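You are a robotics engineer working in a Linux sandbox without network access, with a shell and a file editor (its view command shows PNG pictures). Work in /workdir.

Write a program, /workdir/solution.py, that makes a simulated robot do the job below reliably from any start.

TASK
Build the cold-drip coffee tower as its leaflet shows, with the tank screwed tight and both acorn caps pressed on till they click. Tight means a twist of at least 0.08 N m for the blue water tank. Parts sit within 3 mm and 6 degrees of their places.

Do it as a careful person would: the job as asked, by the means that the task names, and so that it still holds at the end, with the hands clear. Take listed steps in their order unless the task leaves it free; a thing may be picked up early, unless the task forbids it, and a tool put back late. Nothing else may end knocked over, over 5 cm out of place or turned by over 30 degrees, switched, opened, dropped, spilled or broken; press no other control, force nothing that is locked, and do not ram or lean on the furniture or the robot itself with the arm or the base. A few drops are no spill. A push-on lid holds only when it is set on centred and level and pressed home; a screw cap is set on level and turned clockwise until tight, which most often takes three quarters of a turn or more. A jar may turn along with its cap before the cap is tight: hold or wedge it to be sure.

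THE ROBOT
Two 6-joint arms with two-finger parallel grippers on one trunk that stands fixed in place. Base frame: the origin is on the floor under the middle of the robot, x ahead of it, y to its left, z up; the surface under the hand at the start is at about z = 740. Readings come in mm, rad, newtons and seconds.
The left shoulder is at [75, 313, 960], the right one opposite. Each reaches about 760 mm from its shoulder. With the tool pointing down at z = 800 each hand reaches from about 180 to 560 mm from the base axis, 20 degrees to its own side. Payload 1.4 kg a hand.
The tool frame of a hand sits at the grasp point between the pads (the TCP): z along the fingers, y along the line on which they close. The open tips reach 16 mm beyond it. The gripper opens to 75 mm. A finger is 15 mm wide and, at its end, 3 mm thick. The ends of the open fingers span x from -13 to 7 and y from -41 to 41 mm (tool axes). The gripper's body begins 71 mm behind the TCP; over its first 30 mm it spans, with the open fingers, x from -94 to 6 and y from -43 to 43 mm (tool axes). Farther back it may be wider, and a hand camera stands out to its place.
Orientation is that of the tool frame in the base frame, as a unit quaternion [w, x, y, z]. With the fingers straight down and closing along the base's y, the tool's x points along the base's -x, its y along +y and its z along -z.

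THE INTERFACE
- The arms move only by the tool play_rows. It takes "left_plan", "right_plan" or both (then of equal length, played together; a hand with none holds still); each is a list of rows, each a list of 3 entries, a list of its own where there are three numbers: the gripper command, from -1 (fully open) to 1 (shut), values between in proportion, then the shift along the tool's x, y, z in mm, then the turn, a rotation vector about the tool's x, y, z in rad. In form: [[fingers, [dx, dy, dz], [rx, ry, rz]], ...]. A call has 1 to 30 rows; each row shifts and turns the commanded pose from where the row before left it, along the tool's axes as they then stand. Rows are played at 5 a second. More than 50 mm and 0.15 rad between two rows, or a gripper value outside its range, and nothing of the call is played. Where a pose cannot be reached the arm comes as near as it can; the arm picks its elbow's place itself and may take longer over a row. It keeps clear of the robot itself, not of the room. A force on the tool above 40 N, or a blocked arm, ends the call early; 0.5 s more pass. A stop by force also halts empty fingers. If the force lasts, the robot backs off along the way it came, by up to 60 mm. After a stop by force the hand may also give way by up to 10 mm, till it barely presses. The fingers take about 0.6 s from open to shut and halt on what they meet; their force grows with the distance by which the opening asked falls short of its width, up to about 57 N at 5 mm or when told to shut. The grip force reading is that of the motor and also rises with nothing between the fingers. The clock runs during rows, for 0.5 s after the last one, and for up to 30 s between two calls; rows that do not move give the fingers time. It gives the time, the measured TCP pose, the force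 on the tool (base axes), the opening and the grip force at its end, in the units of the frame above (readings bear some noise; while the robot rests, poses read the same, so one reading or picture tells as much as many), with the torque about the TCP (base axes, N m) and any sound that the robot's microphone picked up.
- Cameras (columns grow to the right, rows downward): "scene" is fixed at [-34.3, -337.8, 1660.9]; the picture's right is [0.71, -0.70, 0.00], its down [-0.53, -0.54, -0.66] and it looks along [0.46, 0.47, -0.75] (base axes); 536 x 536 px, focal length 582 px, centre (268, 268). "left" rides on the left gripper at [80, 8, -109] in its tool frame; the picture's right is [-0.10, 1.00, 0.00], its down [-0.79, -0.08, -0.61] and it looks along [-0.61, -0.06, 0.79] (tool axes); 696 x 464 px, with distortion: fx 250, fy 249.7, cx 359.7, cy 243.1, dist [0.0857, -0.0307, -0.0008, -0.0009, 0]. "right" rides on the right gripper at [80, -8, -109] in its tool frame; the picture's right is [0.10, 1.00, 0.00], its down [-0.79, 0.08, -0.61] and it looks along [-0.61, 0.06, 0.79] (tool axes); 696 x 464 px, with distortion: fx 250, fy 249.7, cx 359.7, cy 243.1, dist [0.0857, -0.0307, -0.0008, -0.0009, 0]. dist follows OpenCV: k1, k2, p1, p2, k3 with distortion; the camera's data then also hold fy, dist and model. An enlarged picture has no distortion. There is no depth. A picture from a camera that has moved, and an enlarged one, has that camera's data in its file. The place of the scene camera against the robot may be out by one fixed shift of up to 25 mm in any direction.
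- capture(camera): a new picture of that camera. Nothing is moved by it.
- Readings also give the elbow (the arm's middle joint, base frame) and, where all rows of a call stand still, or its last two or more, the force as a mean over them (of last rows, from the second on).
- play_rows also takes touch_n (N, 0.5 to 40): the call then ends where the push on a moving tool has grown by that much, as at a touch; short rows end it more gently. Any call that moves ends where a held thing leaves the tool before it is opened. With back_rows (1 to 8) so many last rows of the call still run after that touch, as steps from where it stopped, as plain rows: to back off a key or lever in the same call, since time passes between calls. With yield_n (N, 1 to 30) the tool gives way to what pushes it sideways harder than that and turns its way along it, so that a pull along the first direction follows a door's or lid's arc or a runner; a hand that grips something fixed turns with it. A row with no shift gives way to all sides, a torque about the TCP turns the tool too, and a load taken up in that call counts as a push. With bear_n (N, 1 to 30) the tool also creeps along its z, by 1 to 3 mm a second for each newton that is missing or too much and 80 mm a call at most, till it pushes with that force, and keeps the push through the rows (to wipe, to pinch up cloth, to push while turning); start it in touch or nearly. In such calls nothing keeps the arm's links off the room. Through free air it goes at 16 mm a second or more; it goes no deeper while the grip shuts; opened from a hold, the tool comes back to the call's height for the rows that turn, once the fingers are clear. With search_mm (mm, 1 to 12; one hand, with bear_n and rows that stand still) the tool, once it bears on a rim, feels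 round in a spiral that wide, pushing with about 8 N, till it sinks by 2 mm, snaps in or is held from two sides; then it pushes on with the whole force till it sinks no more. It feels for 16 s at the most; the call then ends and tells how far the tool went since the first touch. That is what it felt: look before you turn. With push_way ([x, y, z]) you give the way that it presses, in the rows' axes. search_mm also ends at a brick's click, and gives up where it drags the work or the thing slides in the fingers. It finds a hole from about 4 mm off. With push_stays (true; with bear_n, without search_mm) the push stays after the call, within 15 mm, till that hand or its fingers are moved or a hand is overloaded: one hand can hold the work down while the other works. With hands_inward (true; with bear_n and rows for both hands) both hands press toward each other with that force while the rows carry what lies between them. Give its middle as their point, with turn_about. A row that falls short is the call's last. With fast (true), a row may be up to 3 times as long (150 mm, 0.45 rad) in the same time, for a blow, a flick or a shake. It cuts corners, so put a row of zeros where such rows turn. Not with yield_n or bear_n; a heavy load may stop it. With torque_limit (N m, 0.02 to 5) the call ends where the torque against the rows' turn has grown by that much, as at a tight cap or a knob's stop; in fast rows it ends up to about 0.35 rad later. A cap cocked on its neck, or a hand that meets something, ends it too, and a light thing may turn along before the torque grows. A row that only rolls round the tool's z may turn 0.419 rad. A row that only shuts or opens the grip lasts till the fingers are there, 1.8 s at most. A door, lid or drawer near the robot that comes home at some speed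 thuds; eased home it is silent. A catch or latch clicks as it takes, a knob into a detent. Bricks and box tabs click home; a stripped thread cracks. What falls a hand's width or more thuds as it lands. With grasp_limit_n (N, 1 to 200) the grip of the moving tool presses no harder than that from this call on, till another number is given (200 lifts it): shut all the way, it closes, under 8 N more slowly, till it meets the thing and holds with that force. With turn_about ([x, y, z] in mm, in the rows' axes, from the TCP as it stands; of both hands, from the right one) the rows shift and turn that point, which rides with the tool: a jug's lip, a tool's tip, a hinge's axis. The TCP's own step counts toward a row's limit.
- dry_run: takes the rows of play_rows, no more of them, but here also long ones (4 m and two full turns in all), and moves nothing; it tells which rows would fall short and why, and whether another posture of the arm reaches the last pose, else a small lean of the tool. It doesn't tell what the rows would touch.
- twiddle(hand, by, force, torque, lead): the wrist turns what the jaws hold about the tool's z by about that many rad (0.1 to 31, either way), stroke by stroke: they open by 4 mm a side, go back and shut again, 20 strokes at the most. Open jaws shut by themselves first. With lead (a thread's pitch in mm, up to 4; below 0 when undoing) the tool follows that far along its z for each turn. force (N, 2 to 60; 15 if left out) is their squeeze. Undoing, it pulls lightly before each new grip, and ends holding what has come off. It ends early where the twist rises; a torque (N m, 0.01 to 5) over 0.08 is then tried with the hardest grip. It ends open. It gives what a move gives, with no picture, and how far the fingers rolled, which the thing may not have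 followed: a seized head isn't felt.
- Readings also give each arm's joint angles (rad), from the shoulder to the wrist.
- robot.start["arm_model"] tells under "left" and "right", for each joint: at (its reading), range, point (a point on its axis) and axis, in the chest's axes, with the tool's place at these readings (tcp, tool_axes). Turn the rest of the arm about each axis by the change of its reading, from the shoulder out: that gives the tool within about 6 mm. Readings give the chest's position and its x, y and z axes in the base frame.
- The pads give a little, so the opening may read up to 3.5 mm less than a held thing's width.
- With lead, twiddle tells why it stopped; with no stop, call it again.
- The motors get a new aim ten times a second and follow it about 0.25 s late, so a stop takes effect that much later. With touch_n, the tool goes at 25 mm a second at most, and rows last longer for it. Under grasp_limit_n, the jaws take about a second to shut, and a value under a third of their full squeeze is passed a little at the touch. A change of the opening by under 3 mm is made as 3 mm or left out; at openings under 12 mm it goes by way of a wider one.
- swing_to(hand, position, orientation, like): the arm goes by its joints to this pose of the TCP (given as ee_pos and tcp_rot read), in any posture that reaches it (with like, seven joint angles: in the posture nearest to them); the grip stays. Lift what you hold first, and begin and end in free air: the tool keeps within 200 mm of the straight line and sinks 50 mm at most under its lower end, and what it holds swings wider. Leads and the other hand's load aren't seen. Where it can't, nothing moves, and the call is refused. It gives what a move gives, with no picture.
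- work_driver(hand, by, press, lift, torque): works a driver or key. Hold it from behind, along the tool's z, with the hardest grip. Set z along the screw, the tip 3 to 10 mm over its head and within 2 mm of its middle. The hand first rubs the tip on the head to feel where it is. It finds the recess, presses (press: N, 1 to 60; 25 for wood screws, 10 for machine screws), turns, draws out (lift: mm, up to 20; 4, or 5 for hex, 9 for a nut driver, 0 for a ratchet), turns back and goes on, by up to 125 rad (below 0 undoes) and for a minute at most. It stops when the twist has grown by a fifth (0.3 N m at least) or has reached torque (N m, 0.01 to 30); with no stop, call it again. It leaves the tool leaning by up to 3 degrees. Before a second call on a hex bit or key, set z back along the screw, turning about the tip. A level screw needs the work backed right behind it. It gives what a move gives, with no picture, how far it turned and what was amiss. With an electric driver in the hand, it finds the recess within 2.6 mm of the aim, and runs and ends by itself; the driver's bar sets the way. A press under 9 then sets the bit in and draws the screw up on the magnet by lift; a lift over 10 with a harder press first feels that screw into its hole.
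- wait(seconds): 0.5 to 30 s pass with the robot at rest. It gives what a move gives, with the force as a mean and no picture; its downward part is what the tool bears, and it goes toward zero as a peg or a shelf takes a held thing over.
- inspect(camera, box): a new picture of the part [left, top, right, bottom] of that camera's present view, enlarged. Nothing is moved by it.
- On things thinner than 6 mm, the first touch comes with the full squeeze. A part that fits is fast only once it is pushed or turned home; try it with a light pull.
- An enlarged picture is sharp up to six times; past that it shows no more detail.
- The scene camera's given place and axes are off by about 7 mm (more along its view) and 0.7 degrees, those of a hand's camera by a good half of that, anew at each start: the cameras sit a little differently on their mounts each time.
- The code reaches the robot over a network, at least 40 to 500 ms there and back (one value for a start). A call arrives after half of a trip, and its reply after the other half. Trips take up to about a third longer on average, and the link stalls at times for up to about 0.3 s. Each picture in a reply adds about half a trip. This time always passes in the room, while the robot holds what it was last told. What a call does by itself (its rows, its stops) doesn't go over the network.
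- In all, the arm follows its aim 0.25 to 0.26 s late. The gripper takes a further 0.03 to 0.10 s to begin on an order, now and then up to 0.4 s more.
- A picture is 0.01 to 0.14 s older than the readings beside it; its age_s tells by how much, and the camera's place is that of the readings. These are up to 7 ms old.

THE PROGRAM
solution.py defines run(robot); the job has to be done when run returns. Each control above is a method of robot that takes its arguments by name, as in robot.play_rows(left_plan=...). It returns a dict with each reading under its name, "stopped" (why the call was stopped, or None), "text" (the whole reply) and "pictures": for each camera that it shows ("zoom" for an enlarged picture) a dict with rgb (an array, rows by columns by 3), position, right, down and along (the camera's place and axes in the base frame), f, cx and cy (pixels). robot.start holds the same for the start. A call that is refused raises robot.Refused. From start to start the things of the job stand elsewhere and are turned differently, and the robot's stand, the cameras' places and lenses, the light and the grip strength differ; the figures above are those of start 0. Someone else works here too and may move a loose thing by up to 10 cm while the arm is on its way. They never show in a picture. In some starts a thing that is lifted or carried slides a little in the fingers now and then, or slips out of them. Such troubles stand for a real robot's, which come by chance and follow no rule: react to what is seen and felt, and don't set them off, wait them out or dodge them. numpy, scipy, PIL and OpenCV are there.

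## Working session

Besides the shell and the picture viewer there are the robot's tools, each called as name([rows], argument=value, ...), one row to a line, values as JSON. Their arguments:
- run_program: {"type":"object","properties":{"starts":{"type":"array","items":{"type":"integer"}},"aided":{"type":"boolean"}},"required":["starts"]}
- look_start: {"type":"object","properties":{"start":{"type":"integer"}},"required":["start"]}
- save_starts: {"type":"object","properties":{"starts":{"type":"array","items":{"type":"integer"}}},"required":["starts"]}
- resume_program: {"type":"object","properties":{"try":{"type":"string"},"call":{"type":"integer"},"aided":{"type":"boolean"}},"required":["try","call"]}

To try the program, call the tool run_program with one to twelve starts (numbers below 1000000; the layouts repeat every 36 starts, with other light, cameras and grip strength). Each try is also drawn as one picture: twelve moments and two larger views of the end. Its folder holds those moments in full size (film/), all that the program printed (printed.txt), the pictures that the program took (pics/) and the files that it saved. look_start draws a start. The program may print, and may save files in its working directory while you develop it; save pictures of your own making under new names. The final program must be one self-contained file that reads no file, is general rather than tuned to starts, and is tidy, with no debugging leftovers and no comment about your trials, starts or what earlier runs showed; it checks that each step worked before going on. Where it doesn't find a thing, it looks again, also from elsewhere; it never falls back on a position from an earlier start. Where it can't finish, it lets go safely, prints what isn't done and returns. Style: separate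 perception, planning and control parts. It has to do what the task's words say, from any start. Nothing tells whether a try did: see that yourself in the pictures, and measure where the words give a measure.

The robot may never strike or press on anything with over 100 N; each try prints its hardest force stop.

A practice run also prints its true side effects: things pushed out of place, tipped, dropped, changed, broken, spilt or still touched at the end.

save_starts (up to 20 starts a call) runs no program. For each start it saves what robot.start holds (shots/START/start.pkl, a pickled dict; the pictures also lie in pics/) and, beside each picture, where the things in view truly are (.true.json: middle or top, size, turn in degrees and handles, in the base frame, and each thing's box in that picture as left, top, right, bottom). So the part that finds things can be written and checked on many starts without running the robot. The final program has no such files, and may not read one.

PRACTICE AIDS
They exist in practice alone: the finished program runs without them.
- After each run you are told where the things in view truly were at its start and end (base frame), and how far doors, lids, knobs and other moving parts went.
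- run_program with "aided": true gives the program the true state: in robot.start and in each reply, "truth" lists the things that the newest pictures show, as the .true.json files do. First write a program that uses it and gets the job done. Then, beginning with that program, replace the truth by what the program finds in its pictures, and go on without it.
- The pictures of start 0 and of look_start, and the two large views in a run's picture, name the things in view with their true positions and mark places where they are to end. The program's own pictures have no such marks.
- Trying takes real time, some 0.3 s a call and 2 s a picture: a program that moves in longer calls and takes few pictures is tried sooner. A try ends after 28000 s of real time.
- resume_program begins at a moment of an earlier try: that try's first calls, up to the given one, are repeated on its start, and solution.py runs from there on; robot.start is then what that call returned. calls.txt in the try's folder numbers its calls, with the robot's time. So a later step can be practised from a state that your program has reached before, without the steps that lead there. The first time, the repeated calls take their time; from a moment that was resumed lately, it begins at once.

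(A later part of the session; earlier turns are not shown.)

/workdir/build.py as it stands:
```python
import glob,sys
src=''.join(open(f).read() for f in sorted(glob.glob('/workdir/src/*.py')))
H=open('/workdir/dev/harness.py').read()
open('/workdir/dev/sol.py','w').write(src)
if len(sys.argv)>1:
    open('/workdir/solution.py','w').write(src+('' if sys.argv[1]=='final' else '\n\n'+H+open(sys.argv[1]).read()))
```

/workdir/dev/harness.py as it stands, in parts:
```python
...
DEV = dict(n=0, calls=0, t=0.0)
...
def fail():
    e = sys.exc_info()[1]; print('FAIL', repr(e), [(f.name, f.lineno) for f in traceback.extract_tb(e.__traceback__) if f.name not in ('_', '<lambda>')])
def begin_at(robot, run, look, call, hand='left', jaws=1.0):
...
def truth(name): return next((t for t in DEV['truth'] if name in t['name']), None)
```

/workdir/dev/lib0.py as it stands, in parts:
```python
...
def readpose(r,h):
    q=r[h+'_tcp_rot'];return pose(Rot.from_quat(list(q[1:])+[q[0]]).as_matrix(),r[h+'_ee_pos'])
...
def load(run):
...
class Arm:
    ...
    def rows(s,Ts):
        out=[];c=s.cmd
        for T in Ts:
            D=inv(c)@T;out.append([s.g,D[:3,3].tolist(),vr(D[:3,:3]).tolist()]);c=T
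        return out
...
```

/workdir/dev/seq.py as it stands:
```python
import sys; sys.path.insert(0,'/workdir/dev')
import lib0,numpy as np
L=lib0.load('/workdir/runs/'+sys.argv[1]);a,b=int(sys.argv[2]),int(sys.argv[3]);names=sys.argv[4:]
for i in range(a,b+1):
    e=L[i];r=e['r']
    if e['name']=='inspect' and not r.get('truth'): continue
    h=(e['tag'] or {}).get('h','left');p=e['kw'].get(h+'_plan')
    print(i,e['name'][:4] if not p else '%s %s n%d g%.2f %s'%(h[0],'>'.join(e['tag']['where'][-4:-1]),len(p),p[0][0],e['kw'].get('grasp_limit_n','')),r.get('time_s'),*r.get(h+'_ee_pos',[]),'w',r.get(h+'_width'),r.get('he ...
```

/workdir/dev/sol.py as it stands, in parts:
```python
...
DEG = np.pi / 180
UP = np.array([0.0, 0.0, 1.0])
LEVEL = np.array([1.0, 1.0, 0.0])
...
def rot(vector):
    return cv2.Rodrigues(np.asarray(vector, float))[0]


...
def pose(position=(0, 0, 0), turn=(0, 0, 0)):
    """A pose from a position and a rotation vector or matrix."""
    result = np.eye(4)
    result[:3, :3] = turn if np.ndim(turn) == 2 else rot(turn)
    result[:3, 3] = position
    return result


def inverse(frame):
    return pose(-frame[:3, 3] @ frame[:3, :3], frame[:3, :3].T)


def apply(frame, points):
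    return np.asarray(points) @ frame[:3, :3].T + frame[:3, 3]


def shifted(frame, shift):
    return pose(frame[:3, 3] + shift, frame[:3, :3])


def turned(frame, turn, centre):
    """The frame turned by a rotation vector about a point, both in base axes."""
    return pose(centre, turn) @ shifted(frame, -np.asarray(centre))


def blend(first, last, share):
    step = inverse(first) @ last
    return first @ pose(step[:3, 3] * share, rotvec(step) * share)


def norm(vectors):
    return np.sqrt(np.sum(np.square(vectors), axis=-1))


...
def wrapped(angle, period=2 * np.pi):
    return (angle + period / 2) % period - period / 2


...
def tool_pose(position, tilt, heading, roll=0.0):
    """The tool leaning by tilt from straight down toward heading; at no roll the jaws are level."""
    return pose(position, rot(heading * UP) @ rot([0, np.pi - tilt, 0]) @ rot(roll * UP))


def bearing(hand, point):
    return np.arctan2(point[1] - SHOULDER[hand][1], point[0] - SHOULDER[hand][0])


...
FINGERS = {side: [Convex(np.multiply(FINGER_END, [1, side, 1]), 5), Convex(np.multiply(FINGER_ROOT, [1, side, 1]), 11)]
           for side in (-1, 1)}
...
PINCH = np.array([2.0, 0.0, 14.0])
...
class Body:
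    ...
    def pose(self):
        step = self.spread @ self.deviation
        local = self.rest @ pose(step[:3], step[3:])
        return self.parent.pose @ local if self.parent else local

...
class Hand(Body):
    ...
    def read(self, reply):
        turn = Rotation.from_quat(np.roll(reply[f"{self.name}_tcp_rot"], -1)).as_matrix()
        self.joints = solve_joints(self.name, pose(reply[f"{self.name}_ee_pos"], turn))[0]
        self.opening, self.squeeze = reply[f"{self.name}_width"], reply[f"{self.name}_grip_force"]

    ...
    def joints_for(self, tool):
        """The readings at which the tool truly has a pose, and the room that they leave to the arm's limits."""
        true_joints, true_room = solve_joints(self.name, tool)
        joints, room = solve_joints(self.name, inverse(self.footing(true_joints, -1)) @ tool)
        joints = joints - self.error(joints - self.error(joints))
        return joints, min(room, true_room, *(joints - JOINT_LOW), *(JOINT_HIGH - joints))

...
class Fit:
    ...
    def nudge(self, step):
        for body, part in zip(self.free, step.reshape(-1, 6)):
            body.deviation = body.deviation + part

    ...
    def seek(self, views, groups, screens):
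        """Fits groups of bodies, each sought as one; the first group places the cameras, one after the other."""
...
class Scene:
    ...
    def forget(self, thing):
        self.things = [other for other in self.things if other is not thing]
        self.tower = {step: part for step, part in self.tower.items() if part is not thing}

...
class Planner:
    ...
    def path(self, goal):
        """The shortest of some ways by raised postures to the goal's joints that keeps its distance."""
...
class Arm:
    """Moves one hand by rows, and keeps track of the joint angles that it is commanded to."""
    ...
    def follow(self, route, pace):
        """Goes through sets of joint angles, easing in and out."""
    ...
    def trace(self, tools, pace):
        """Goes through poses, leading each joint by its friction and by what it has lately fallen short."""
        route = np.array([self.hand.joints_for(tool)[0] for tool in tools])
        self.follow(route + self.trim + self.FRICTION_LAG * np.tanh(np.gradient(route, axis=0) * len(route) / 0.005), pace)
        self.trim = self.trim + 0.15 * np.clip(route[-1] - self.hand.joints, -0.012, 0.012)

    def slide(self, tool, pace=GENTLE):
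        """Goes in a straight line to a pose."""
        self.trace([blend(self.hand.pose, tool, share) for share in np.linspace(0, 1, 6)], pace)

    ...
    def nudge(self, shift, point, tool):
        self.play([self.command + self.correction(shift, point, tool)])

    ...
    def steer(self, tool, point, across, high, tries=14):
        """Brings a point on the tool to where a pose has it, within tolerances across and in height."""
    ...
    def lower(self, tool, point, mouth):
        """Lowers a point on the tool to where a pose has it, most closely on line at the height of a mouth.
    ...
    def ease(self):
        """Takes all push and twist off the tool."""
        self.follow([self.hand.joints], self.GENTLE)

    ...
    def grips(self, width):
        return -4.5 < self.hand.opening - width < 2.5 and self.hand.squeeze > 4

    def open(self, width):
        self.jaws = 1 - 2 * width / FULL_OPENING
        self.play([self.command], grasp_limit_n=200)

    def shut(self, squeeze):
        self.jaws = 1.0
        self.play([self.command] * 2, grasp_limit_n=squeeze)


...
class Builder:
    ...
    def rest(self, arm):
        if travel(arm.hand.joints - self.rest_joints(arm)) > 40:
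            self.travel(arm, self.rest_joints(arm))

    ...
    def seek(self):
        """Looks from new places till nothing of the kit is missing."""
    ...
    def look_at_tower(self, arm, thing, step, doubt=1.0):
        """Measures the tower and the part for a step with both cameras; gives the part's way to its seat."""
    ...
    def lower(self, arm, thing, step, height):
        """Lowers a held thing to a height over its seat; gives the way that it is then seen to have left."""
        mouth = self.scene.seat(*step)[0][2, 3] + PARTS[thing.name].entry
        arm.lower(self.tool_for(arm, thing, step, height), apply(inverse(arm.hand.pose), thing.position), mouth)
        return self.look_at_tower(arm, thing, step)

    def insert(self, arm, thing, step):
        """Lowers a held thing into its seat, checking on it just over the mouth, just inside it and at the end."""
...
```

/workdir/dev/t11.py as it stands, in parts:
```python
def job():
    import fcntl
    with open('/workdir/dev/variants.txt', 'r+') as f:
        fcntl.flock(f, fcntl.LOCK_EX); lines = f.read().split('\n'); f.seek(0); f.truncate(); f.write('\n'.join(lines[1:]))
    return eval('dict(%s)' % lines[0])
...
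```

resume_program(try="053_start54", call=970, aided=true)

```text
start 54: the program ran to its end; ended at 1302 s after 31 calls; force stops 0; side effects: none; picture: runs/060_start54/film.png
truly, at the start (base frame, mm): tower base middle [563.0, 202.0, 753.0], turned -118.0 degrees; cork pad middle [372.0, 606.0, 756.0], turned -123.0 degrees; small carafe middle [345.0, 517.0, 770.0], turned -95.0 degrees; carafe funnel middle [365.0, 393.0, 750.0], turned -83.0 degrees; two-pin post middle [621.0, 12.0, 809.0], turned -86.0 degrees; two-pin post middle [625.0, -48.0, 809.0], turned -86.0 degrees; round-hole shelf middle [493.0, 477.0, 757.0], turned -77.0 degrees; brass collar middle [412.0, 312.0, 747.0], turned -100.0 degrees; amber brew cup middle [370.0, 220.0, 770.0], turned -97.0 degrees; stemmed filter middle [414.0, 136.0, 765.0], turned -88.0 degrees; drip dish middle [383.0, 56.0, 747.0], turned -94.0 degrees; socket post middle [629.0, -108.0, 798.0], turned -86.0 degrees; socket post middle [633.0, -168.0, 798.0], turned -86.0 degrees; square-hole shelf middle [584.0, 498.0, 757.0], turned -77.0 degrees; drip valve middle [507.0, -16.0, 772.0], turned -106.0 degrees; tank lid middle [460.0, -222.0, 752.0], turned -89.0 degrees
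truly, at the end (base frame, mm): tower base middle [561.0, 202.0, 753.0], turned -117.0 degrees; cork pad middle [561.0, 202.0, 754.0], turned -165.0 degrees; small carafe middle [562.0, 202.0, 789.0], turned -143.0 degrees; carafe funnel middle [458.0, 306.0, 750.0], turned -55.0 degrees; two-pin post middle [538.0, 147.0, 814.0], turned -61.0 degrees; round-hole shelf middle [571.0, 205.0, 856.0], turned -117.0 degrees; brass collar middle [572.0, 205.0, 862.0], turned -13.0 degrees; amber brew cup middle [573.0, 204.0, 875.0], turned -17.0 degrees; stemmed filter middle [575.0, 204.0, 875.0], turned 35.0 degrees; drip dish middle [458.0, 75.0, 747.0], turned 142.0 degrees; socket post middle [618.0, 260.0, 915.0], turned 40.0 degrees; socket post middle [650.0, 139.0, 894.0], turned 75.0 degrees; square-hole shelf middle [647.0, 197.0, 941.0], turned -76.0 degrees; drip valve middle [646.0, 197.0, 938.0], turned -77.0 degrees; tank lid middle [460.0, -222.0, 752.0], turned -89.0 degrees; acorn cap middle [637.0, 257.0, 965.0], turned 12.0 degrees
JOLT (4, (65, 28, 0, 8, 0, 0)) open 149/227 rim [-24.4   0.9  -5.1] tilt 65 lean 0.6
```

```bash
cd /workdir; cat dev/events.py | head -40; cat dev/slides.py | head -30
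```

```text
# things that moved while no hand was shut on them
import sys,glob; sys.path.insert(0,'/workdir/dev')
import lib0,numpy as np
for run in sorted(glob.glob('/workdir/runs/%s*'%sys.argv[1])):
    L=lib0.load(run);last={};print(run.split('/')[-1])
    for n,e in enumerate(L):
        r=e['r']
        if 'left_ee_pos' in r: S=r
        T=r.get('truth') or []
        for t in T:
            if 'post' in t['name'] or 'cap' in t['name']: continue
            c=np.array(t['centre']);d=min(np.linalg.norm(c-S[h+'_ee_pos']) for h in ('left','right'))
            if t['name'] in last:
                m,c0,d0=last[t['name']]
                if np.linalg.norm(c-c0)>8 and d>60: print('  ',t['name'],'calls',m,n,c0,c,'tilt',t['tilt'],'hand dist %.0f > %.0f'%(d0,d),'t',S['time_s'],(e['tag'] or {}).get('where',[])[-6:-2])
            last[t['name']]=(n,c,d)
# in-hand shifts of the held thing between looks, by start
import sys,glob,pickle,numpy as np; sys.path.insert(0,'/workdir/dev')
import sol; from sol import *
class U(pickle.Unpickler):
    def persistent_load(s,k): return SHAPES[k]
for st in sys.argv[2:]:
    prev=None;out=[]
    for f in sorted(glob.glob('/workdir/runs/%s_start%s/L/[0-9]*.pkl'%(sys.argv[1],st))):
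        scene,hands,points,groups=U(open(f,'rb')).load(); t=groups[-1][-1]
        if isinstance(t.parent,Hand):
            loc=inverse(t.parent.pose)@t.pose
            if prev is not None:
                n+=1
                if n==2: d=loc@inverse(prev); out.append('%.1f'%norm(apply(d,PINCH)-PINCH))
            else: n=0
            prev=loc
        else: prev=None
    print(st,*out)
```

```bash
cd /workdir && cat > dev/throws.py <<'EOF'
import sys,glob; sys.path.insert(0,'/workdir/dev')
import lib0,numpy as np
np.set_printoptions(precision=0,suppress=True)
for d in sorted(glob.glob('/workdir/runs/0[2-9]*')):
    n=d.split('/')[-1]
    if n[:3]<sys.argv[1] or n[:3] in ('045','047','048','049'): continue
    try: L=lib0.load(d)
    except Exception: continue
    prev=None
    for i,e in enumerate(L):
        r=e['r']
        if 'left_ee_pos' not in r or not r.get('truth'): continue
        T={t['name']:t for t in r['truth']}; P=lib0.readpose(r,'left')
        if prev and 'drip valve' in prev[0] and prev[0]['drip valve']['centre'][2]>940 and prev[1][2,3]>985 and 'square-hole shelf' in prev[0]:
            A=prev[0]; ks=[k for k in T if k in A and 'post' not in k and 'cap' not in k and 'lid' not in k and 'valve' not in k]
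            mv=max(np.linalg.norm(np.subtract(T[k]['centre'],A[k]['centre'])) for k in ks); yw=max(abs((T[k]['yaw']-A[k]['yaw']+180)%360-180) for k in ks if 'shelf' not in k)
            if mv>12 or yw>6:
                y=prev[1][:3,1]; h=np.cross(y,[0,0,1]); R=np.array([h,y,[0,0,1]]); p=e['kw'].get('left_plan') or [[0]]
                dv=lambda k: R@np.subtract(T[k]['centre'],A[k]['centre']) if k in T and k in A else None
                print(n,i,(e['tag'] or {}).get('where',['',''])[-2],'w %.0f>%.0f'%(prev[2],r['left_width']),'head %.0f'%np.degrees(np.arctan2(h[1],h[0])),'hand',R@(P-prev[1])[:3,3],'shelf',dv('square-hole shelf'),'base',dv('tower base'),(r['stopped'] or '')[:22]); break
        prev=(T,P,r['left_width'])
EOF
python3 dev/throws.py 023 | head -50
```

```text
023_start0 952 open w 56>75 head 12 hand [0. 0. 0.] shelf [ 3.  0. -2.] base [0. 0. 0.] 
023_start11 1009 open w 55>75 head -9 hand [-0. -0.  0.] shelf [ 2.  1. -2.] base [0. 0. 0.] 
023_start13 902 open w 56>74 head -54 hand [ 1.  1. -1.] shelf [-167.   35. -146.] base [0. 0. 0.] 
023_start14 935 open w 55>69 head 34 hand [-0.  1.  0.] shelf [-22.  30. -28.] base [0. 0. 0.] 
023_start17 809 open w 55>75 head -33 hand [-1.  1.  1.] shelf [  -5. -166. -144.] base [0. 0. 0.] 
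023_start18 1039 open w 55>75 head -1 hand [-0.  0. -2.] shelf [-3.  0. -3.] base [0. 0. 0.] 
023_start3 984 open w 55>75 head 13 hand [-1. -0. -2.] shelf [ 1. -5. -2.] base [0. 0. 0.] 
023_start4 1039 follow w 55>55 head -6 hand [-2.  0. -1.] shelf [ 3. -2. -1.] base [0. 0. 0.] 
023_start6 1038 open w 55>75 head 6 hand [-0. -0. -0.] shelf [-2. -1. -3.] base [0. 0. 0.] 
023_start7 871 open w 56>74 head -66 hand [-1.  0. -0.] shelf [-6.  5.  5.] base [0. 0. 0.] 
035_start17 7 shut w 75>0 head 37 hand [-0. -0.  2.] shelf [0. 0. 0.] base [0. 0. 0.] 
037_start17 15 shut w 75>0 head 37 hand [0. 1. 4.] shelf [23. -8. -1.] base [0. 0. 0.] 
038_start17 6 open w 56>75 head -53 hand [-1.  1. -1.] shelf [-15.   9.  30.] base [0. 0. 0.] 
051_start1 958 open w 54>75 head 30 hand [-0.  0. -0.] shelf [-9.  2. -1.] base [0. 0. 0.] 
051_start13 863 follow w 56>30 head 33 hand [ -4.   4. -12.] shelf [ 149.  -24. -206.] base [-4. -2.  0.] stopped in row 4 (left
051_start2 1003 open w 56>75 head -26 hand [-0. -1. -1.] shelf [-2.  1. -1.] base [0. 0. 0.] 
051_start4 1123 open w 55>75 head -59 hand [-0. -1. -3.] shelf [-2.  1. -1.] base [0. 0. 0.] 
051_start7 958 open w 55>75 head -8 hand [ 0. -0.  0.] shelf [ 1. -1. -1.] base [0. 0. 0.] 
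053_start39 1113 open w 55>75 head 17 hand [-1. -0.  0.] shelf [-1.  0. -1.] base [0. 0. 0.] 
053_start42 785 nudge w 56>56 head -13 hand [ 0.  1. -4.] shelf [-4. -1.  0.] base [0. 0. 0.] 
053_start46 864 nudge w 55>55 head -5 hand [4. 0. 3.] shelf [-1.  2.  0.] base [0. 0. 0.] stopped in row 1 (left
053_start51 1033 open w 55>75 head -4 hand [-0. -0.  0.] shelf [-3.  2. -1.] base [0. 0. 0.] 
053_start52 877 open w 55>75 head -62 hand [ 1. -1.  0.] shelf [-3.  1.  1.] base [0. 0. 0.] 
053_start54 971 open w 55>75 head -60 hand [2. 0. 0.] shelf [-18.  -6.   0.] base [0. 0. 0.] 
053_start55 1218 open w 55>75 head 5 hand [-2. -0. -1.] shelf [-4. -1. -2.] base [0. 0. 0.] 
054_start52 3 open w 55>75 head -62 hand [-4. 22. 18.] shelf [ 569. -465. -186.] base [-11.  17.   0.] stopped in row 1 (left
055_start54 8 shut w 75>62 head -20 hand [-19.   6.  -6.] shelf [1577. -564.  139.] base [-2.  0.  0.] stopped in row 1 (left
056_start54 8 shut w 75>69 head -20 hand [ 3. 13.  3.] shelf [-102.    4. -156.] base [-1. -7.  0.] stopped in row 1 (left
057_start54 46 shut w 75>48 head -21 hand [15. -3. 22.] shelf [-29.   4.   0.] base [0. 0. 0.] stopped in row 1 (left
058_start54 64 open w 55>75 head -25 hand [1. 0. 0.] shelf [ 74.  13. -27.] base [0. 0. 0.] 
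060_start54 29 open w 55>75 head -30 hand [ 1. -0.  2.] shelf [76. 18. -8.] base [-2. -1.  0.] 
```

```bash
cd /workdir && ls dev/t*.py; tail -32 runs/050_start7/solution.py | cut -c1-220; tail -3 runs/050_start7/out.txt | cut -c1-200
```

```text
dev/t1.py
dev/t10.py
dev/t11.py
dev/t2.py
dev/t3.py
dev/t4.py
dev/t4_tail.py
dev/t5.py
dev/t5_tail.py
dev/t6.py
dev/t6_tail.py
dev/t7.py
dev/t7_tail.py
dev/t8.py
dev/t8_tail.py
dev/t9.py
dev/t9_tail.py
dev/tablez.py
dev/tanks.py
dev/thr.py
dev/throws.py
dev/trim.py
dev/trim2.py
dev/truecam.py
dev/trueposes.py
dev/truth.py
dev/twist.py
        return b
    def note(s):
        v=next(t for t in s.r['truth'] if 'valve' in t['name']); s.out.append('|%d,%d,%d'%tuple(np.array(v['centre'])-s.c0))
    def grip(s,w,n=1,**k): return s.do('g%d'%w,grip(s.robot,w,n,**k))
    def move(s,d,g=1.0,n=1,**k): return s.do('move',move(s.robot,s.r,d,n,g,**k))
def run(robot):
    B = begin(robot)
    try:
        k = variant(); rng = np.random.default_rng(k); rim_in_tool = np.array((-9.0, 0, -2.0)); print('VARIANT', k, rim_in_tool)
        B.survey(); checkpoint(B, 'survey'); S = B.scene; arm = B.arms['left']
        tank, valve = S.named('tank')[0], S.named('valve')[0]; step = DEV['step'] = ('tank', 0)
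        S.tower = {('valve', 0): valve}
        def straighten():
            S.stand(valve, valve.pose)
            if step in S.tower: tank.settle(shifted(S.seat(*step)[0], np.clip(tank.position[2] - S.seat(*step)[0][2, 3], 0, 6) * UP), (0.6, 0.6, 1, 0.5, 0.5, 0), valve)
        Scene.straighten = lambda self: straighten()
        tool = Planner(S, arm.hand, [tank, B.hands['right']]).best_grip(tank, B.station(step))
        B.pick(arm, tank, tool)
        B.carry(arm, tank, B.station(step)); B.watch(arm, tank, *S.seat(*step)); B.insert(arm, tank, step); S.tower[step] = tank; S.straighten()
        middle = shifted(B.tool_for(arm, tank, step, 0), -S.seat(*step)[0][:3, 3]); foot = inverse(middle)[:3, 3]
        tool = pose(tank.position) @ middle; arm.bear(3, foot, tool)
        for _ in range(2): tool = arm.turn(-15 * DEG, foot, tool)
        arm.ease(); arm.open(FULL_OPENING); B.look_at_tower(arm, tank, step); checkpoint(B, 'on')
        for i in range(16):
            if i % 15 == 1: B.look_at_tower(arm, tank, step)
            rim = tank.position + 60.7 * UP
            tool = tool_pose(rim, 34.7 * DEG, bearing('left', rim) + rng.uniform(-12, 12) * DEG) @ pose(-rim_in_tool)
            arm.steer(tool, PINCH, 1.2, 1.0, tries=5); v = truth('valve'); arm.shut(12); p = arm.hand.pose; w = arm.hand.opening
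            arm.slide(shifted(arm.hand.pose, (1 + i % 4) * 1.5 * UP)); p = arm.hand.pose; v2 = truth('valve'); arm.open(FULL_OPENING); v3 = truth('valve')
            print('CYCLE', i, apply(inverse(p), rim), w, 'hand %.1f' % norm(arm.hand.pose[:3, 3] - p[:3, 3]), v2['centre'][2], v3['centre'][2], v2['yaw'], v3['yaw'], arm.heard)
            if arm.heard or abs(w - 55.5) > 2 or v3['tilt'] > 5: print('BOOM'); break
    except Exception: fail()
   steer 6 False [ 0.7 -0.2 -1.2] rot [-0.1 -0.1  0.2]
   shut left 55.5 tilt 35 head -32 hand moved [ 0.7 -0.8 -0.3  0.   0.3  0.2]
CYCLE 15 [-9.9  0.3 -0.5] 55.5 hand 0.4 773.0 772.0 -86.0 -86.0 
```

```bash
cd /workdir && cat > dev/t12.py <<'EOF'
def job():
    import fcntl
    with open('/workdir/dev/variants.txt', 'r+') as f:
        fcntl.flock(f, fcntl.LOCK_EX); lines = f.read().split('\n'); f.seek(0); f.truncate(); f.write('\n'.join(lines[1:]))
    return lines[0]
BEDS = {'52': ('053_start52', 123, 876), '54': ('053_start54', 132, 970)}
class Boom(Exception): pass
def run(robot):
    real = sys.stdout; code = job(); bed = BEDS[os.getcwd().split('start')[-1]]; B = begin_at(robot, *bed); S = B.scene; arm = B.arms['left']
    DEV['truth'] = robot.start['truth']; step = DEV['step'] = ('tank', 0); tank = S.tower[step]; rng = np.random.default_rng(2)
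    st = dict(i=-1, T=DEV['truth'], off=np.zeros(3), free=False)
    def say(*a): print(*a); print(*a, file=real)
    def rim(): return np.array(truth('valve')['centre']) + st['off']
    def chk(label):
        A, C = ({t['name']: t for t in T if 'post' not in t['name'] and 'cap' not in t['name'] and not (st['free'] and 'valve' in t['name'])} for T in (st['T'], DEV['truth'])); st['T'] = DEV['truth']
        j = max(abs((A[k]['yaw'] - C[k]['yaw'] + 180) % 360 - 180) for k in A if k in C), max(norm(np.subtract(A[k]['centre'], C[k]['centre'])) for k in A if k in C)
        print('G', st['i'], label, apply(inverse(arm.hand.pose), rim()), '%d/%d' % j, arm.hand.opening, *['%d,%d,%d/%d/%d' % (*truth(n)['centre'], truth(n)['yaw'], truth(n)['tilt']) for n in ('valve', 'base') if truth(n)])
        if j[0] > 9 or j[1] > 15 or B.sounds:
            say('JOLT', st['i'], label, '%d/%d' % j, *B.sounds)
            if j[1] > 15 or B.sounds: raise Boom
    def look():
        h = -B.look_at_tower(arm, tank, step)[2]; st['off'] = tank.position + 60.7 * UP - truth('valve')['centre']; return h
    def head(): return bearing('left', rim()) - 10 * DEG
    def target(tilt=35, below=20, dh=0): return tool_pose(rim() - below * UP, tilt * DEG, head() + dh * DEG) @ pose(-PINCH)
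    def cycles(n, turn=15, harsh=0.7, squeeze=15, **g):
        for i in range(n):
            st['i'] = i; tool = target(**g); arm.steer(tool, PINCH, 1.0, 2.0, tries=2); chk('steer'); arm.shut(squeeze); chk('shut')
            if not arm.grips(56.1): say('NO GRIP', i); raise Boom
            a = rng.uniform(0, 7); d = np.array([5 * np.cos(a), 5 * np.sin(a), rng.uniform(-6, 1)]) * harsh
            goal = shifted(turned(tool, -rng.uniform(0, turn) * DEG * UP, rim()), d)
            arm.follow([arm.command + arm.hand.joints_for(goal)[0] - arm.hand.joints_for(tool)[0]], 36); chk('move'); arm.open(75); chk('open')
        say('NONE in', n)
    def transfer():
        t0 = next(t for t in lib0.load('/workdir/runs/' + bed[0])[0]['r']['truth'] if 'valve' in t['name']); st['free'] = True
        arm.steer(target(), PINCH, 1.0, 2.0, tries=3); arm.shut(25); chk('take'); arm.slide(shifted(arm.hand.pose, 55 * UP)); chk('lift')
        def goal(h, k=0):
            v = truth('valve'); c = np.array(v['centre']); turn = wrapped((t0['yaw'] - v['yaw']) * DEG, np.pi / 2) + k * np.pi / 2
            return shifted(turned(arm.hand.pose, turn * UP, c), t0['centre'] - c + h * UP)
        tool = max((goal(60, k) for k in range(4)), key=lambda T: arm.hand.joints_for(T)[1])
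        S.forget(tank); S.forget(S.tower[('valve', 0)]); B.rest(B.arms['right'])
        arm.slide(shifted(tool, 190 * UP), 30); arm.slide(tool, 30)
        for h in (45, 36, 25, 10, 0): arm.lower(goal(h), apply(inverse(arm.hand.pose), truth('valve')['centre']), t0['centre'][2] + 22); chk('lower')
        arm.ease(); arm.open(75); chk('put'); st['free'] = False; say('put', truth('valve')['centre'], t0['centre'])
    exec(open('/workdir/dev/acts.py').read(), env := {**globals(), **locals()})
    try:
        arm.nudge(rng.uniform(-1, 1, 3), PINCH, arm.hand.pose); arm.shut(4); arm.open(75); chk('first'); look()
        h0 = np.arctan2(arm.hand.pose[1, 2], arm.hand.pose[0, 2])
        arm.trace([turned(arm.hand.pose, a * UP, tank.position) for a in np.linspace(0, head() - h0, 10)], Arm.BRISK)
        exec(code, env)
    except Boom: pass
    except Exception as e: fail(); say('EXC', st['i'], str(e)[-130:])
EOF
cat > dev/acts.py <<'EOF'
def stir(n, excess=5, tilt=35, depth=12, pace=8):
    arm.slide(shifted(arm.hand.pose, 45 * UP)); arm.shut(10)
    tool = tool_pose(rim() - depth * UP, tilt * DEG, head()) @ pose((-7, 0, -16))
    skin = np.vstack([apply(tool, FINGERS[s][0].skin) for s in FINGERS]) - rim(); skin = skin[skin[:, 2] < 0] * LEVEL
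    centre = (skin.max(0) + skin.min(0)) / 2; tool = shifted(tool, -centre); skin -= centre
    arm.steer(shifted(tool, 22 * UP), PINCH, 2, 3); arm.steer(tool, PINCH, 2, 1.5); chk('in')
    for i in range(n):
        for q in range(4):
            st['i'] = (i, q); ways = [rot(-a * UP)[:, 0] for a in np.linspace(q, q + 1, 8) * np.pi / 2]
            arm.trace([shifted(tool, u * (25.2 + excess - (skin @ u).max())) for u in ways], pace); chk('stir')
        if i % 2 == 1 or i == n - 1: arm.slide(tool); say('orbit', i, 'height %.1f' % look())
EOF
python3 build.py dev/t12.py && printf 'transfer(); cycles(40)\nstir(6)\n' > dev/variants.txt
```

```text
(no output)
```

resume_program(try="053_start54", call=970, aided=true)

```text
start 54: the program ran to its end; ended at 1270 s after 10 calls; force stops 0; side effects: tower tank is still touched; picture: runs/061_start54/film.png
truly, at the start (base frame, mm): tower base middle [563.0, 202.0, 753.0], turned -118.0 degrees; cork pad middle [372.0, 606.0, 756.0], turned -123.0 degrees; small carafe middle [345.0, 517.0, 770.0], turned -95.0 degrees; carafe funnel middle [365.0, 393.0, 750.0], turned -83.0 degrees; two-pin post middle [621.0, 12.0, 809.0], turned -86.0 degrees; two-pin post middle [625.0, -48.0, 809.0], turned -86.0 degrees; round-hole shelf middle [493.0, 477.0, 757.0], turned -77.0 degrees; brass collar middle [412.0, 312.0, 747.0], turned -100.0 degrees; amber brew cup middle [370.0, 220.0, 770.0], turned -97.0 degrees; stemmed filter middle [414.0, 136.0, 765.0], turned -88.0 degrees; drip dish middle [383.0, 56.0, 747.0], turned -94.0 degrees; socket post middle [629.0, -108.0, 798.0], turned -86.0 degrees; socket post middle [633.0, -168.0, 798.0], turned -86.0 degrees; square-hole shelf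 middle [584.0, 498.0, 757.0], turned -77.0 degrees; drip valve middle [507.0, -16.0, 772.0], turned -106.0 degrees; tank lid middle [460.0, -222.0, 752.0], turned -89.0 degrees
truly, at the end (base frame, mm): tower base middle [563.0, 202.0, 753.0], turned -118.0 degrees; cork pad middle [563.0, 202.0, 754.0], turned -166.0 degrees; small carafe middle [563.0, 203.0, 789.0], turned -144.0 degrees; carafe funnel middle [458.0, 306.0, 750.0], turned -55.0 degrees; two-pin post middle [532.0, 147.0, 813.0], turned -82.0 degrees; round-hole shelf middle [561.0, 203.0, 855.0], turned -118.0 degrees; brass collar middle [561.0, 203.0, 861.0], turned -110.0 degrees; amber brew cup middle [560.0, 204.0, 874.0], turned -84.0 degrees; stemmed filter middle [561.0, 205.0, 873.0], turned -39.0 degrees; drip dish middle [559.0, 205.0, 906.0], turned -53.0 degrees; socket post middle [589.0, 261.0, 912.0], turned -35.0 degrees; socket post middle [529.0, 148.0, 912.0], turned -32.0 degrees; square-hole shelf middle [558.0, 205.0, 951.0], turned -118.0 degrees; drip valve middle [558.0, 206.0, 949.0], turned -118.0 degrees; tank lid middle [460.0, -222.0, 752.0], turned -89.0 degrees; acorn cap middle [587.0, 262.0, 966.0], turned -62.0 degrees
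JOLT -1 take 22/5 pop
```

resume_program(try="053_start54", call=970, aided=true)

```text
start 54: the program ran to its end; ended at 1300 s after 24 calls; force stops 1, the hardest at 40 N; side effects: tower tank is still touched; picture: runs/062_start54/film.png
truly, at the start (base frame, mm): tower base middle [563.0, 202.0, 753.0], turned -118.0 degrees; cork pad middle [372.0, 606.0, 756.0], turned -123.0 degrees; small carafe middle [345.0, 517.0, 770.0], turned -95.0 degrees; carafe funnel middle [365.0, 393.0, 750.0], turned -83.0 degrees; two-pin post middle [621.0, 12.0, 809.0], turned -86.0 degrees; two-pin post middle [625.0, -48.0, 809.0], turned -86.0 degrees; round-hole shelf middle [493.0, 477.0, 757.0], turned -77.0 degrees; brass collar middle [412.0, 312.0, 747.0], turned -100.0 degrees; amber brew cup middle [370.0, 220.0, 770.0], turned -97.0 degrees; stemmed filter middle [414.0, 136.0, 765.0], turned -88.0 degrees; drip dish middle [383.0, 56.0, 747.0], turned -94.0 degrees; socket post middle [629.0, -108.0, 798.0], turned -86.0 degrees; socket post middle [633.0, -168.0, 798.0], turned -86.0 degrees; square-hole shelf middle [584.0, 498.0, 757.0], turned -77.0 degrees; drip valve middle [507.0, -16.0, 772.0], turned -106.0 degrees; tank lid middle [460.0, -222.0, 752.0], turned -89.0 degrees
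truly, at the end (base frame, mm): tower base middle [563.0, 202.0, 753.0], turned -118.0 degrees; cork pad middle [563.0, 202.0, 754.0], turned -166.0 degrees; small carafe middle [563.0, 203.0, 789.0], turned -144.0 degrees; carafe funnel middle [458.0, 306.0, 750.0], turned -55.0 degrees; two-pin post middle [536.0, 143.0, 813.0], turned -84.0 degrees; round-hole shelf middle [569.0, 196.0, 855.0], turned -119.0 degrees; brass collar middle [570.0, 196.0, 861.0], turned -111.0 degrees; amber brew cup middle [571.0, 195.0, 874.0], turned -91.0 degrees; stemmed filter middle [572.0, 194.0, 873.0], turned -46.0 degrees; drip dish middle [574.0, 193.0, 906.0], turned -70.0 degrees; socket post middle [605.0, 248.0, 913.0], turned -32.0 degrees; socket post middle [544.0, 136.0, 913.0], turned -48.0 degrees; square-hole shelf middle [579.0, 190.0, 951.0], turned -119.0 degrees; drip valve middle [579.0, 190.0, 948.0], turned -118.0 degrees; tank lid middle [460.0, -222.0, 752.0], turned -89.0 degrees; acorn cap middle [611.0, 245.0, 966.0], turned -59.0 degrees
orbit 1 height 1.7
EXC (2, 0)  the force on the tool passed its limit at 40 N (the readings are from after the stop); the commanded pose is now the measured one
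```

```bash
cd /workdir && cut -c1-220 runs/062_start54/out.txt | tail -18; python3 dev/seq.py 062_start54 19 24 valve square | cut -c1-200; cut -c1-200 runs/061_start54/out.txt | tail -6
```

```text
  look 1 c5 t1260 cpu2.9 tank sup 0.51 moved [-0.4 -0.2 -1.4  0.3  0.  -0.1] tower 0 0 0 0 0 0 0 0 0 0 70 90 49 89 75 off seat [ 0.  -0.1  2. ] tilt 0.3 hand 1.2 1.9
   shut left 0.0 tilt 41 head -20 hand moved [-0.8 -0.1 -0.5 -0.1  0.  -0.2]
   steer 1 True [ 1.7  0.8 -1.2] rot [-0.1 -0.1  0.6]
   steer 1 True [0.8 0.9 0.3] rot [-0.1 -0.   0.3]
G -1 in [ 0.  -0.7  6.6] 0/0 0.0 562,202,948/-121/0 563,202,753/-118/0
G (0, 0) stir [ 3.8 18.7  2.2] 0/1 0.0 563,201,948/-121/0 563,202,753/-118/0
G (0, 1) stir [-13.    8.7  15.3] 0/3 0.0 560,203,948/-121/2 563,202,753/-118/0
G (0, 2) stir [ -5.5 -19.8  10.9] 0/2 0.0 562,202,948/-121/1 563,202,753/-118/0
G (0, 3) stir [11.3 -7.3 -1.4] 1/3 0.0 565,201,948/-120/2 563,202,753/-118/0
G (1, 0) stir [ 4.8 19.1  2.2] 0/2 0.0 563,201,948/-120/1 563,202,753/-118/0
G (1, 1) stir [-13.1   8.7  16.6] 0/3 0.0 560,203,948/-120/2 563,202,753/-118/0
G (1, 2) stir [ -7.1 -19.1  12.2] 0/2 0.0 562,202,948/-120/2 563,202,753/-118/0
G (1, 3) stir [10.5 -7.7 -1.9] 0/5 0.0 567,200,948/-120/3 563,202,753/-118/0
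  look 2 c21 t1295 cpu2.1 tank sup 0.57 moved [ 0.  -0.3 -0.7  0.3  0.1  0.1] tower 0 0 0 0 0 0 0 0 0 0 0 87 69 89 69 off seat [ 0.2 -0.   1.7] tilt 0.3 hand 1.5 1.9
orbit 1 height 1.7
   TEXT 22 stopped in row 10 (left hand): the force on the tool passed its limit at 40 N (the readings are from after the stop); the commanded pose is now the measured one ['heard: pop, thud', 'stops so far: 1, the harde
FAIL Setback('the left arm stopped: stopped in row 10 (left hand): the force on the tool passed its limit at 40 N (the readings are from after the stop); the commanded pose is now the measured one') [('run', 2209), ('<mo
EXC (2, 0)  the force on the tool passed its limit at 40 N (the readings are from after the stop); the commanded pose is now the measured one
19 l slide>trace>follow n5 g1.00  1295.1 560.8 201.5 1038.4 w 0.0  squar:562,202,951/-119/0 drip :563,202,948/-120/0
20 insp None w None  squar:562,202,951/-119/0 drip :563,202,948/-120/0
21 insp None w None  squar:562,202,951/-119/0 drip :563,202,948/-120/0
22 l stir>trace>follow n10 g1.00  1300.4 565.2 179.4 1045.5 w 3.0 pop, thud squar:579,190,951/-119/7 drip :579,190,948/-118/7
  look 1 c5 t1260 cpu3.7 tank sup 0.53 moved [-0.4 -0.2 -1.4  0.3  0.  -0.1] tower 0 0 0 0 0 0 0 0 0 0 67 90 48 90 75 off seat [ 0.  -0.1  2. ] tilt 0.3 hand 1.2 1.9
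   steer 1 True [-0.4  0.  -1. ] rot [ 0.1 -0.1  0.1]
   TEXT 8 None ['heard: pop']
   shut left 55.0 tilt 35 head -20 hand moved [-0.7  0.7 -0.1 -0.3 -0.1  0.4]
G -1 take [-6.   1.8 -6.6] 22/5 55.0 558,206,949/-118/4 563,202,753/-118/0
JOLT -1 take 22/5 popTraceback (most recent call last):
  File "/workdir/dev/seq.py", line 5, in <module>
    e=L[i];r=e['r']
      ~^^^
IndexError: list index out of range
```

View /workdir/runs/062_start54/L/002.jpg

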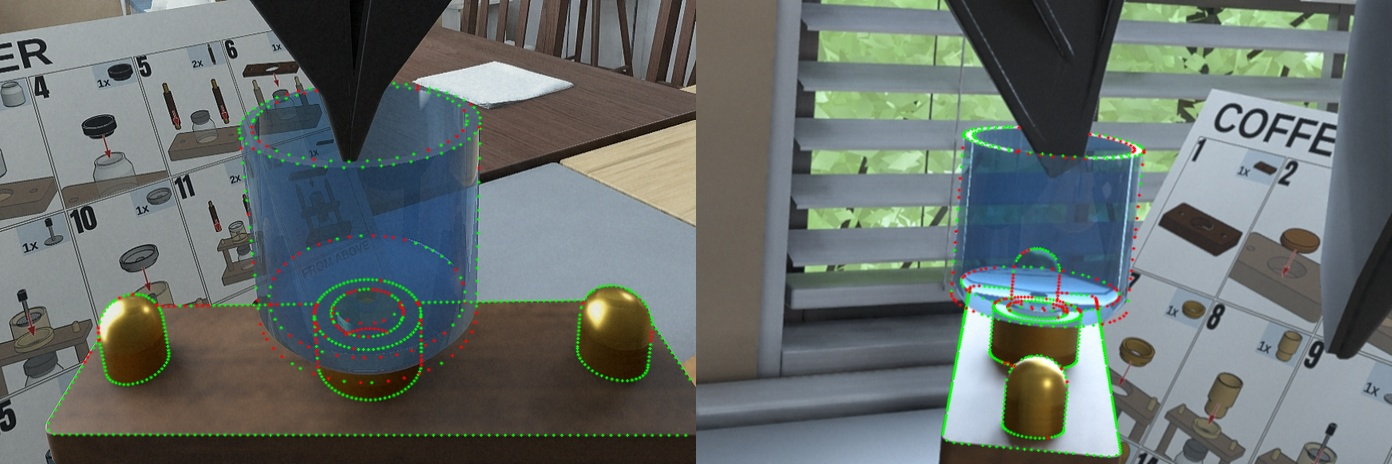

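```bash
cd /workdir; for r in 055 056 057 058 060; do echo == $r; grep "^G \|JOLT\|EXC" runs/${r}_start54/out.txt | grep -v "move\|open" | cut -c1-110 | tail -24 | awk '{printf "%s | ", $0} NR%2==0{print ""}' | sed 's/  */ /g'; echo; done | head -50
```

```text
== 055
G -1 first [-11.1 -1.3 -7.6] 41 -0.3 0/1 | G 0 steer [-11.5 -0.4 -2.6] 39 -0.1 0/0 | 
EXC 0 the left arm stopped: stopped in row 1 (left hand): the force on the tool passed its limit at 88 N ( | 
== 056
G -1 first [-11.2 -1.3 -7.6] 41 -0.3 0/1 | G 0 steer [-3.7 -0.8 5.8] 39 -0.1 0/0 | 
EXC 0 the left arm stopped: stopped in row 1 (left hand): the force on the tool passed its limit at 90 N ( | 
== 057
G (0, (60, 30, 0, 5, 0, 0)) steer [-26.3 -0.6 -9.9] 60 0.0 0/0 | G (0, (60, 30, 0, 5, 0, 0)) shut [-26.1 0.2 -10.2] 60 -0.1 0/0 | 
G (1, (60, 30, 0, 5, 3, 0)) steer [-26.6 -0.8 -10.9] 60 -0.1 0/0 | G (1, (60, 30, 0, 5, 3, 0)) shut [-26.8 1.3 -10.6] 60 -0.2 1/2 | 
G (2, (60, 30, 0, 5, 6, 0)) steer [-26.8 0.3 -10.1] 60 -0.2 0/0 | G (2, (60, 30, 0, 5, 6, 0)) shut [-26.2 1.6 -10.7] 60 0.1 0/1 | 
G (3, (60, 30, 0, 5, 9, 0)) steer [-27.7 0.1 -10.8] 60 0.2 0/0 | G (3, (60, 30, 0, 5, 9, 0)) shut [-27.7 1.2 -10.9] 60 -0.0 0/2 | 
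G (4, (60, 30, 0, 5, 12, 0)) steer [-26.6 0.4 -10.5] 60 0.2 0/0 | G (4, (60, 30, 0, 5, 12, 0)) shut [-26.1 1. -10.8] 60 -0.0 1/1 | 
G (5, (39, 20, -4, 10, 0, 0)) steer [-16.6 -0.6 -6.3] 39 -0.0 0/0 | G (5, (39, 20, -4, 10, 0, 0)) shut [-15.1 -0.3 -4.2] 39 -0.2 0/0 | 
G (6, (39, 20, -4, 10, 3, 0)) steer [-16.4 -0. -5.7] 39 0.2 0/0 | G (6, (39, 20, -4, 10, 3, 0)) shut [-16.2 2. -5.9] 39 0.0 0/1 | 
G (7, (39, 20, -4, 10, 6, 0)) steer [-16.3 -0.9 -5.5] 39 0.2 0/0 | G (7, (39, 20, -4, 10, 6, 0)) shut [-14.6 0.5 -5. ] 39 -0.1 0/0 | 
G (8, (39, 20, -4, 10, 9, 0)) steer [-16.7 0.1 -5.7] 39 0.2 0/0 | G (8, (39, 20, -4, 10, 9, 0)) shut [-18.8 1.2 -7.4] 39 0.1 0/0 | 
G (9, (39, 20, -4, 10, 12, 0)) steer [-16.4 -0.9 -5.7] 39 0.1 0/0 | G (9, (39, 20, -4, 10, 12, 0)) shut [-15.6 0.9 -5.3] 39 -0.1 0/1 | 
G (10, (39, 20, 2, 14, 0, 3)) steer [-12. 0.8 -2.2] 39 3.1 0/0 | G (10, (39, 20, 2, 14, 0, 3)) shut [-10.4 0.4 -2.2] 39 3.1 0/0 | 
G (11, (39, 20, 2, 14, 0, -3)) steer [-11.2 -0.9 -1.7] 39 -3.1 0/0 | EXC (11, (39, 20, 2, 14, 0, -3)) the force on the tool passed its limit at 40 N (t (array([-11.2, -0.9, -1. | 

== 058
G -1 first [-11.2 -1.3 -7.6] 41 -0.3 0/1 | G (0, (39, 20, -4, 10, -15, 0)) steer [-17.4 -0.5 -6.2] 39 -0.3 0/0 | 
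G (0, (39, 20, -4, 10, -15, 0)) shut [-19.1 0.1 -6.6] 39 -0.4 0/1 | G (1, (39, 20, -4, 10, -8, 0)) steer [-17. -0.7 -5.2] 39 -0.1 0/0 | 
G (1, (39, 20, -4, 10, -8, 0)) shut [-16.8 1.6 -4.2] 39 -0.1 1/1 | G (2, (39, 20, -4, 10, -1, 0)) steer [-16.3 -0.8 -6.1] 39 -0.2 0/0 | 
G (2, (39, 20, -4, 10, -1, 0)) shut [-16.5 1.1 -6.6] 39 -0.2 1/1 | G (3, (39, 20, -4, 10, 6, 0)) steer [-15.4 -0.5 -4. ] 39 0.1 0/0 | 
G (3, (39, 20, -4, 10, 6, 0)) shut [-14.2 1.2 -4. ] 39 -0.0 0/1 | G (4, (39, 20, -4, 10, 13, 0)) steer [-16.2 0.4 -6. ] 39 -0.0 0/0 | 
G (4, (39, 20, -4, 10, 13, 0)) shut [-15.5 1. -5.5] 39 -0.1 0/1 | G (5, (39, 20, -4, 10, -10, 0)) steer [-17.1 -0.4 -6.9] 39 -0.0 0/0 | 
G (5, (39, 20, -4, 10, -10, 0)) shut [-17.1 -0.4 -7. ] 39 -0.1 0/1 | G (6, (39, 20, -4, 10, -3, 0)) steer [-15.8 -0.4 -5.1] 39 0.1 0/0 | 
G (6, (39, 20, -4, 10, -3, 0)) shut [-18.1 1.4 -6. ] 39 -0.3 0/1 | G (7, (39, 20, -4, 10, 4, 0)) steer [-16.1 0.4 -5. ] 39 0.1 0/0 | 
G (7, (39, 20, -4, 10, 4, 0)) shut [-16.4 1.9 -6.1] 39 -0.1 1/1 | G (8, (39, 20, -4, 10, 11, 0)) steer [-16.6 0.6 -5.6] 39 -0.0 0/0 | 
G (8, (39, 20, -4, 10, 11, 0)) shut [-15.6 0.7 -6.9] 39 -0.0 0/1 | G (9, (39, 20, -4, 10, -12, 0)) steer [-16.6 -0.2 -5.4] 39 -0.1 0/0 | 
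G (9, (39, 20, -4, 10, -12, 0)) shut [-16.8 0.2 -5.7] 39 0.1 0/1 | G (10, (39, 20, -4, 10, -5, 0)) steer [-16.2 -0.4 -5.7] 39 0.1 0/0 | 
G (10, (39, 20, -4, 10, -5, 0)) shut [-14.9 1.3 -7.1] 39 -0.2 0/1 | 
== 060
G -1 first [-11.2 -1.3 -7.6] 41 -0.3 0/1 | G (0, (65, 28, 0, 8, 0, 0)) steer [-25.3 -0.6 -3.7] 65 0.1 0/0 | 
G (0, (65, 28, 0, 8, 0, 0)) shut [-25.2 -0.6 -3.6] 65 -0.1 0/0 | G (1, (65, 28, 0, 8, 0, 0)) steer [-24.4 -0.2 -4.3] 65 0.1 0/0 | 
G (1, (65, 28, 0, 8, 0, 0)) shut [-24. 1.5 -3.1] 65 -0.1 0/2 | G (2, (65, 28, 0, 8, 0, 0)) steer [-25.5 0. -3.6] 65 0.0 0/0 | 
G (2, (65, 28, 0, 8, 0, 0)) shut [-25.5 2. -3.1] 65 -0.1 0/1 | G (3, (65, 28, 0, 8, 0, 0)) steer [-25.4 -0.9 -3.6] 65 -0.1 0/0 | 
G (3, (65, 28, 0, 8, 0, 0)) shut [-27.4 0.2 -4.3] 65 -0.0 0/1 | G (4, (65, 28, 0, 8, 0, 0)) steer [-26.9 -0.7 -4.8] 65 0.1 0/0 | 
G (4, (65, 28, 0, 8, 0, 0)) shut [-24.6 1.1 -5.2] 65 -0.0 1/1 | 
```

```bash
cd /workdir && cat >> dev/acts.py <<'EOF'
def wiggle(n, squeeze=15, **g):
    tool = target(**g); arm.steer(tool, PINCH, 1.0, 2.0, tries=2); arm.shut(squeeze); chk('shut'); tool = arm.hand.pose; r = rim()
    for i in range(n):
        st['i'] = i; tools = [arm.hand.pose]
        for k in range(4): tools.append(shifted(turned(tool, rng.uniform(-5, 5) * DEG * UP, r), [*rng.uniform(-2, 2, 2), (3, -2)[k % 2]]))
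        arm.trace([blend(a, b, s) for a, b in zip(tools, tools[1:]) for s in (0.1, 0.5, 0.9)], 5); chk('wiggle')
    say('NONE in wiggles', n)
EOF
sed -i 's/def transfer():/def transfer(**g):/; s/arm.steer(target(), PINCH, 1.0, 2.0, tries=3); arm.shut(25)/arm.steer(target(**g), PINCH, 1.0, 2.0, tries=2); arm.shut(15)/' dev/t12.py; python3 build.py dev/t12.py && printf 'wiggle(25,dh=-14)\ntransfer(dh=-14); cycles(40)\n' > dev/variants.txt; python3 - <<'EOF'
import sys,glob; sys.path.insert(0,'/workdir/dev')
import lib0,numpy as np
hot='023_start7 023_start13 023_start14 023_start17 051_start13 053_start52 053_start54'.split(); rows=[]
for d in sorted(glob.glob('/workdir/runs/023*')+glob.glob('/workdir/runs/05[13]*')):
    for e in lib0.load(d):
        r=e['r'];T={t['name']:t for t in r.get('truth') or []}
        if 'left_ee_pos' in r and 'drip valve' in T and 'square-hole shelf' in T and T['drip valve']['centre'][2]>940 and 54<r['left_width']<57 and r['left_ee_pos'][2]>1000:
            n=d.split('/')[-1]; rows.append((n in hot,'%s:%d/%d'%(n.replace('_start','_'),T['square-hole shelf']['yaw'],T['drip valve']['yaw']-T['square-hole shelf']['yaw']))); break
for h in (True,False): print(h,*[b for a,b in rows if a==h])
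EOF
```

```text
True 023_13:-127/90 023_14:-118/90 023_17:-72/0 023_7:-111/0 051_13:-127/90 053_52:-92/0 053_54:-118/0
False 023_0:-66/1 023_11:-80/0 023_18:-118/0 023_3:-118/90 023_4:-73/0 023_6:-61/1 051_1:-105/-1 051_14:-118/91 051_2:-119/90 051_4:-74/1 051_7:-111/0 051_8:-108/1 053_36:-66/1 053_39:-119/91 053_42:-61/0 053_46:-88/0 053_51:-87/0 053_55:-71/0
```

resume_program(try="053_start54", call=970, aided=true)

```text
start 54: the program ran to its end; ended at 1390 s after 35 calls; force stops 0; side effects: tower tank is still touched; picture: runs/063_start54/film.png
truly, at the start (base frame, mm): tower base middle [563.0, 202.0, 753.0], turned -118.0 degrees; cork pad middle [372.0, 606.0, 756.0], turned -123.0 degrees; small carafe middle [345.0, 517.0, 770.0], turned -95.0 degrees; carafe funnel middle [365.0, 393.0, 750.0], turned -83.0 degrees; two-pin post middle [621.0, 12.0, 809.0], turned -86.0 degrees; two-pin post middle [625.0, -48.0, 809.0], turned -86.0 degrees; round-hole shelf middle [493.0, 477.0, 757.0], turned -77.0 degrees; brass collar middle [412.0, 312.0, 747.0], turned -100.0 degrees; amber brew cup middle [370.0, 220.0, 770.0], turned -97.0 degrees; stemmed filter middle [414.0, 136.0, 765.0], turned -88.0 degrees; drip dish middle [383.0, 56.0, 747.0], turned -94.0 degrees; socket post middle [629.0, -108.0, 798.0], turned -86.0 degrees; socket post middle [633.0, -168.0, 798.0], turned -86.0 degrees; square-hole shelf middle [584.0, 498.0, 757.0], turned -77.0 degrees; drip valve middle [507.0, -16.0, 772.0], turned -106.0 degrees; tank lid middle [460.0, -222.0, 752.0], turned -89.0 degrees
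truly, at the end (base frame, mm): tower base middle [563.0, 202.0, 753.0], turned -118.0 degrees; cork pad middle [563.0, 202.0, 754.0], turned -166.0 degrees; small carafe middle [563.0, 203.0, 789.0], turned -144.0 degrees; carafe funnel middle [458.0, 306.0, 750.0], turned -55.0 degrees; two-pin post middle [532.0, 146.0, 813.0], turned -79.0 degrees; round-hole shelf middle [563.0, 202.0, 855.0], turned -119.0 degrees; brass collar middle [563.0, 202.0, 860.0], turned -111.0 degrees; amber brew cup middle [563.0, 203.0, 874.0], turned -95.0 degrees; stemmed filter middle [563.0, 204.0, 873.0], turned -60.0 degrees; drip dish middle [563.0, 203.0, 905.0], turned -69.0 degrees; socket post middle [593.0, 259.0, 912.0], turned -34.0 degrees; socket post middle [532.0, 146.0, 912.0], turned -47.0 degrees; square-hole shelf middle [563.0, 203.0, 951.0], turned -118.0 degrees; drip valve middle [563.0, 204.0, 948.0], turned -119.0 degrees; tank lid middle [460.0, -222.0, 752.0], turned -89.0 degrees; acorn cap middle [593.0, 259.0, 966.0], turned -61.0 degrees
NONE in wiggles 25
```

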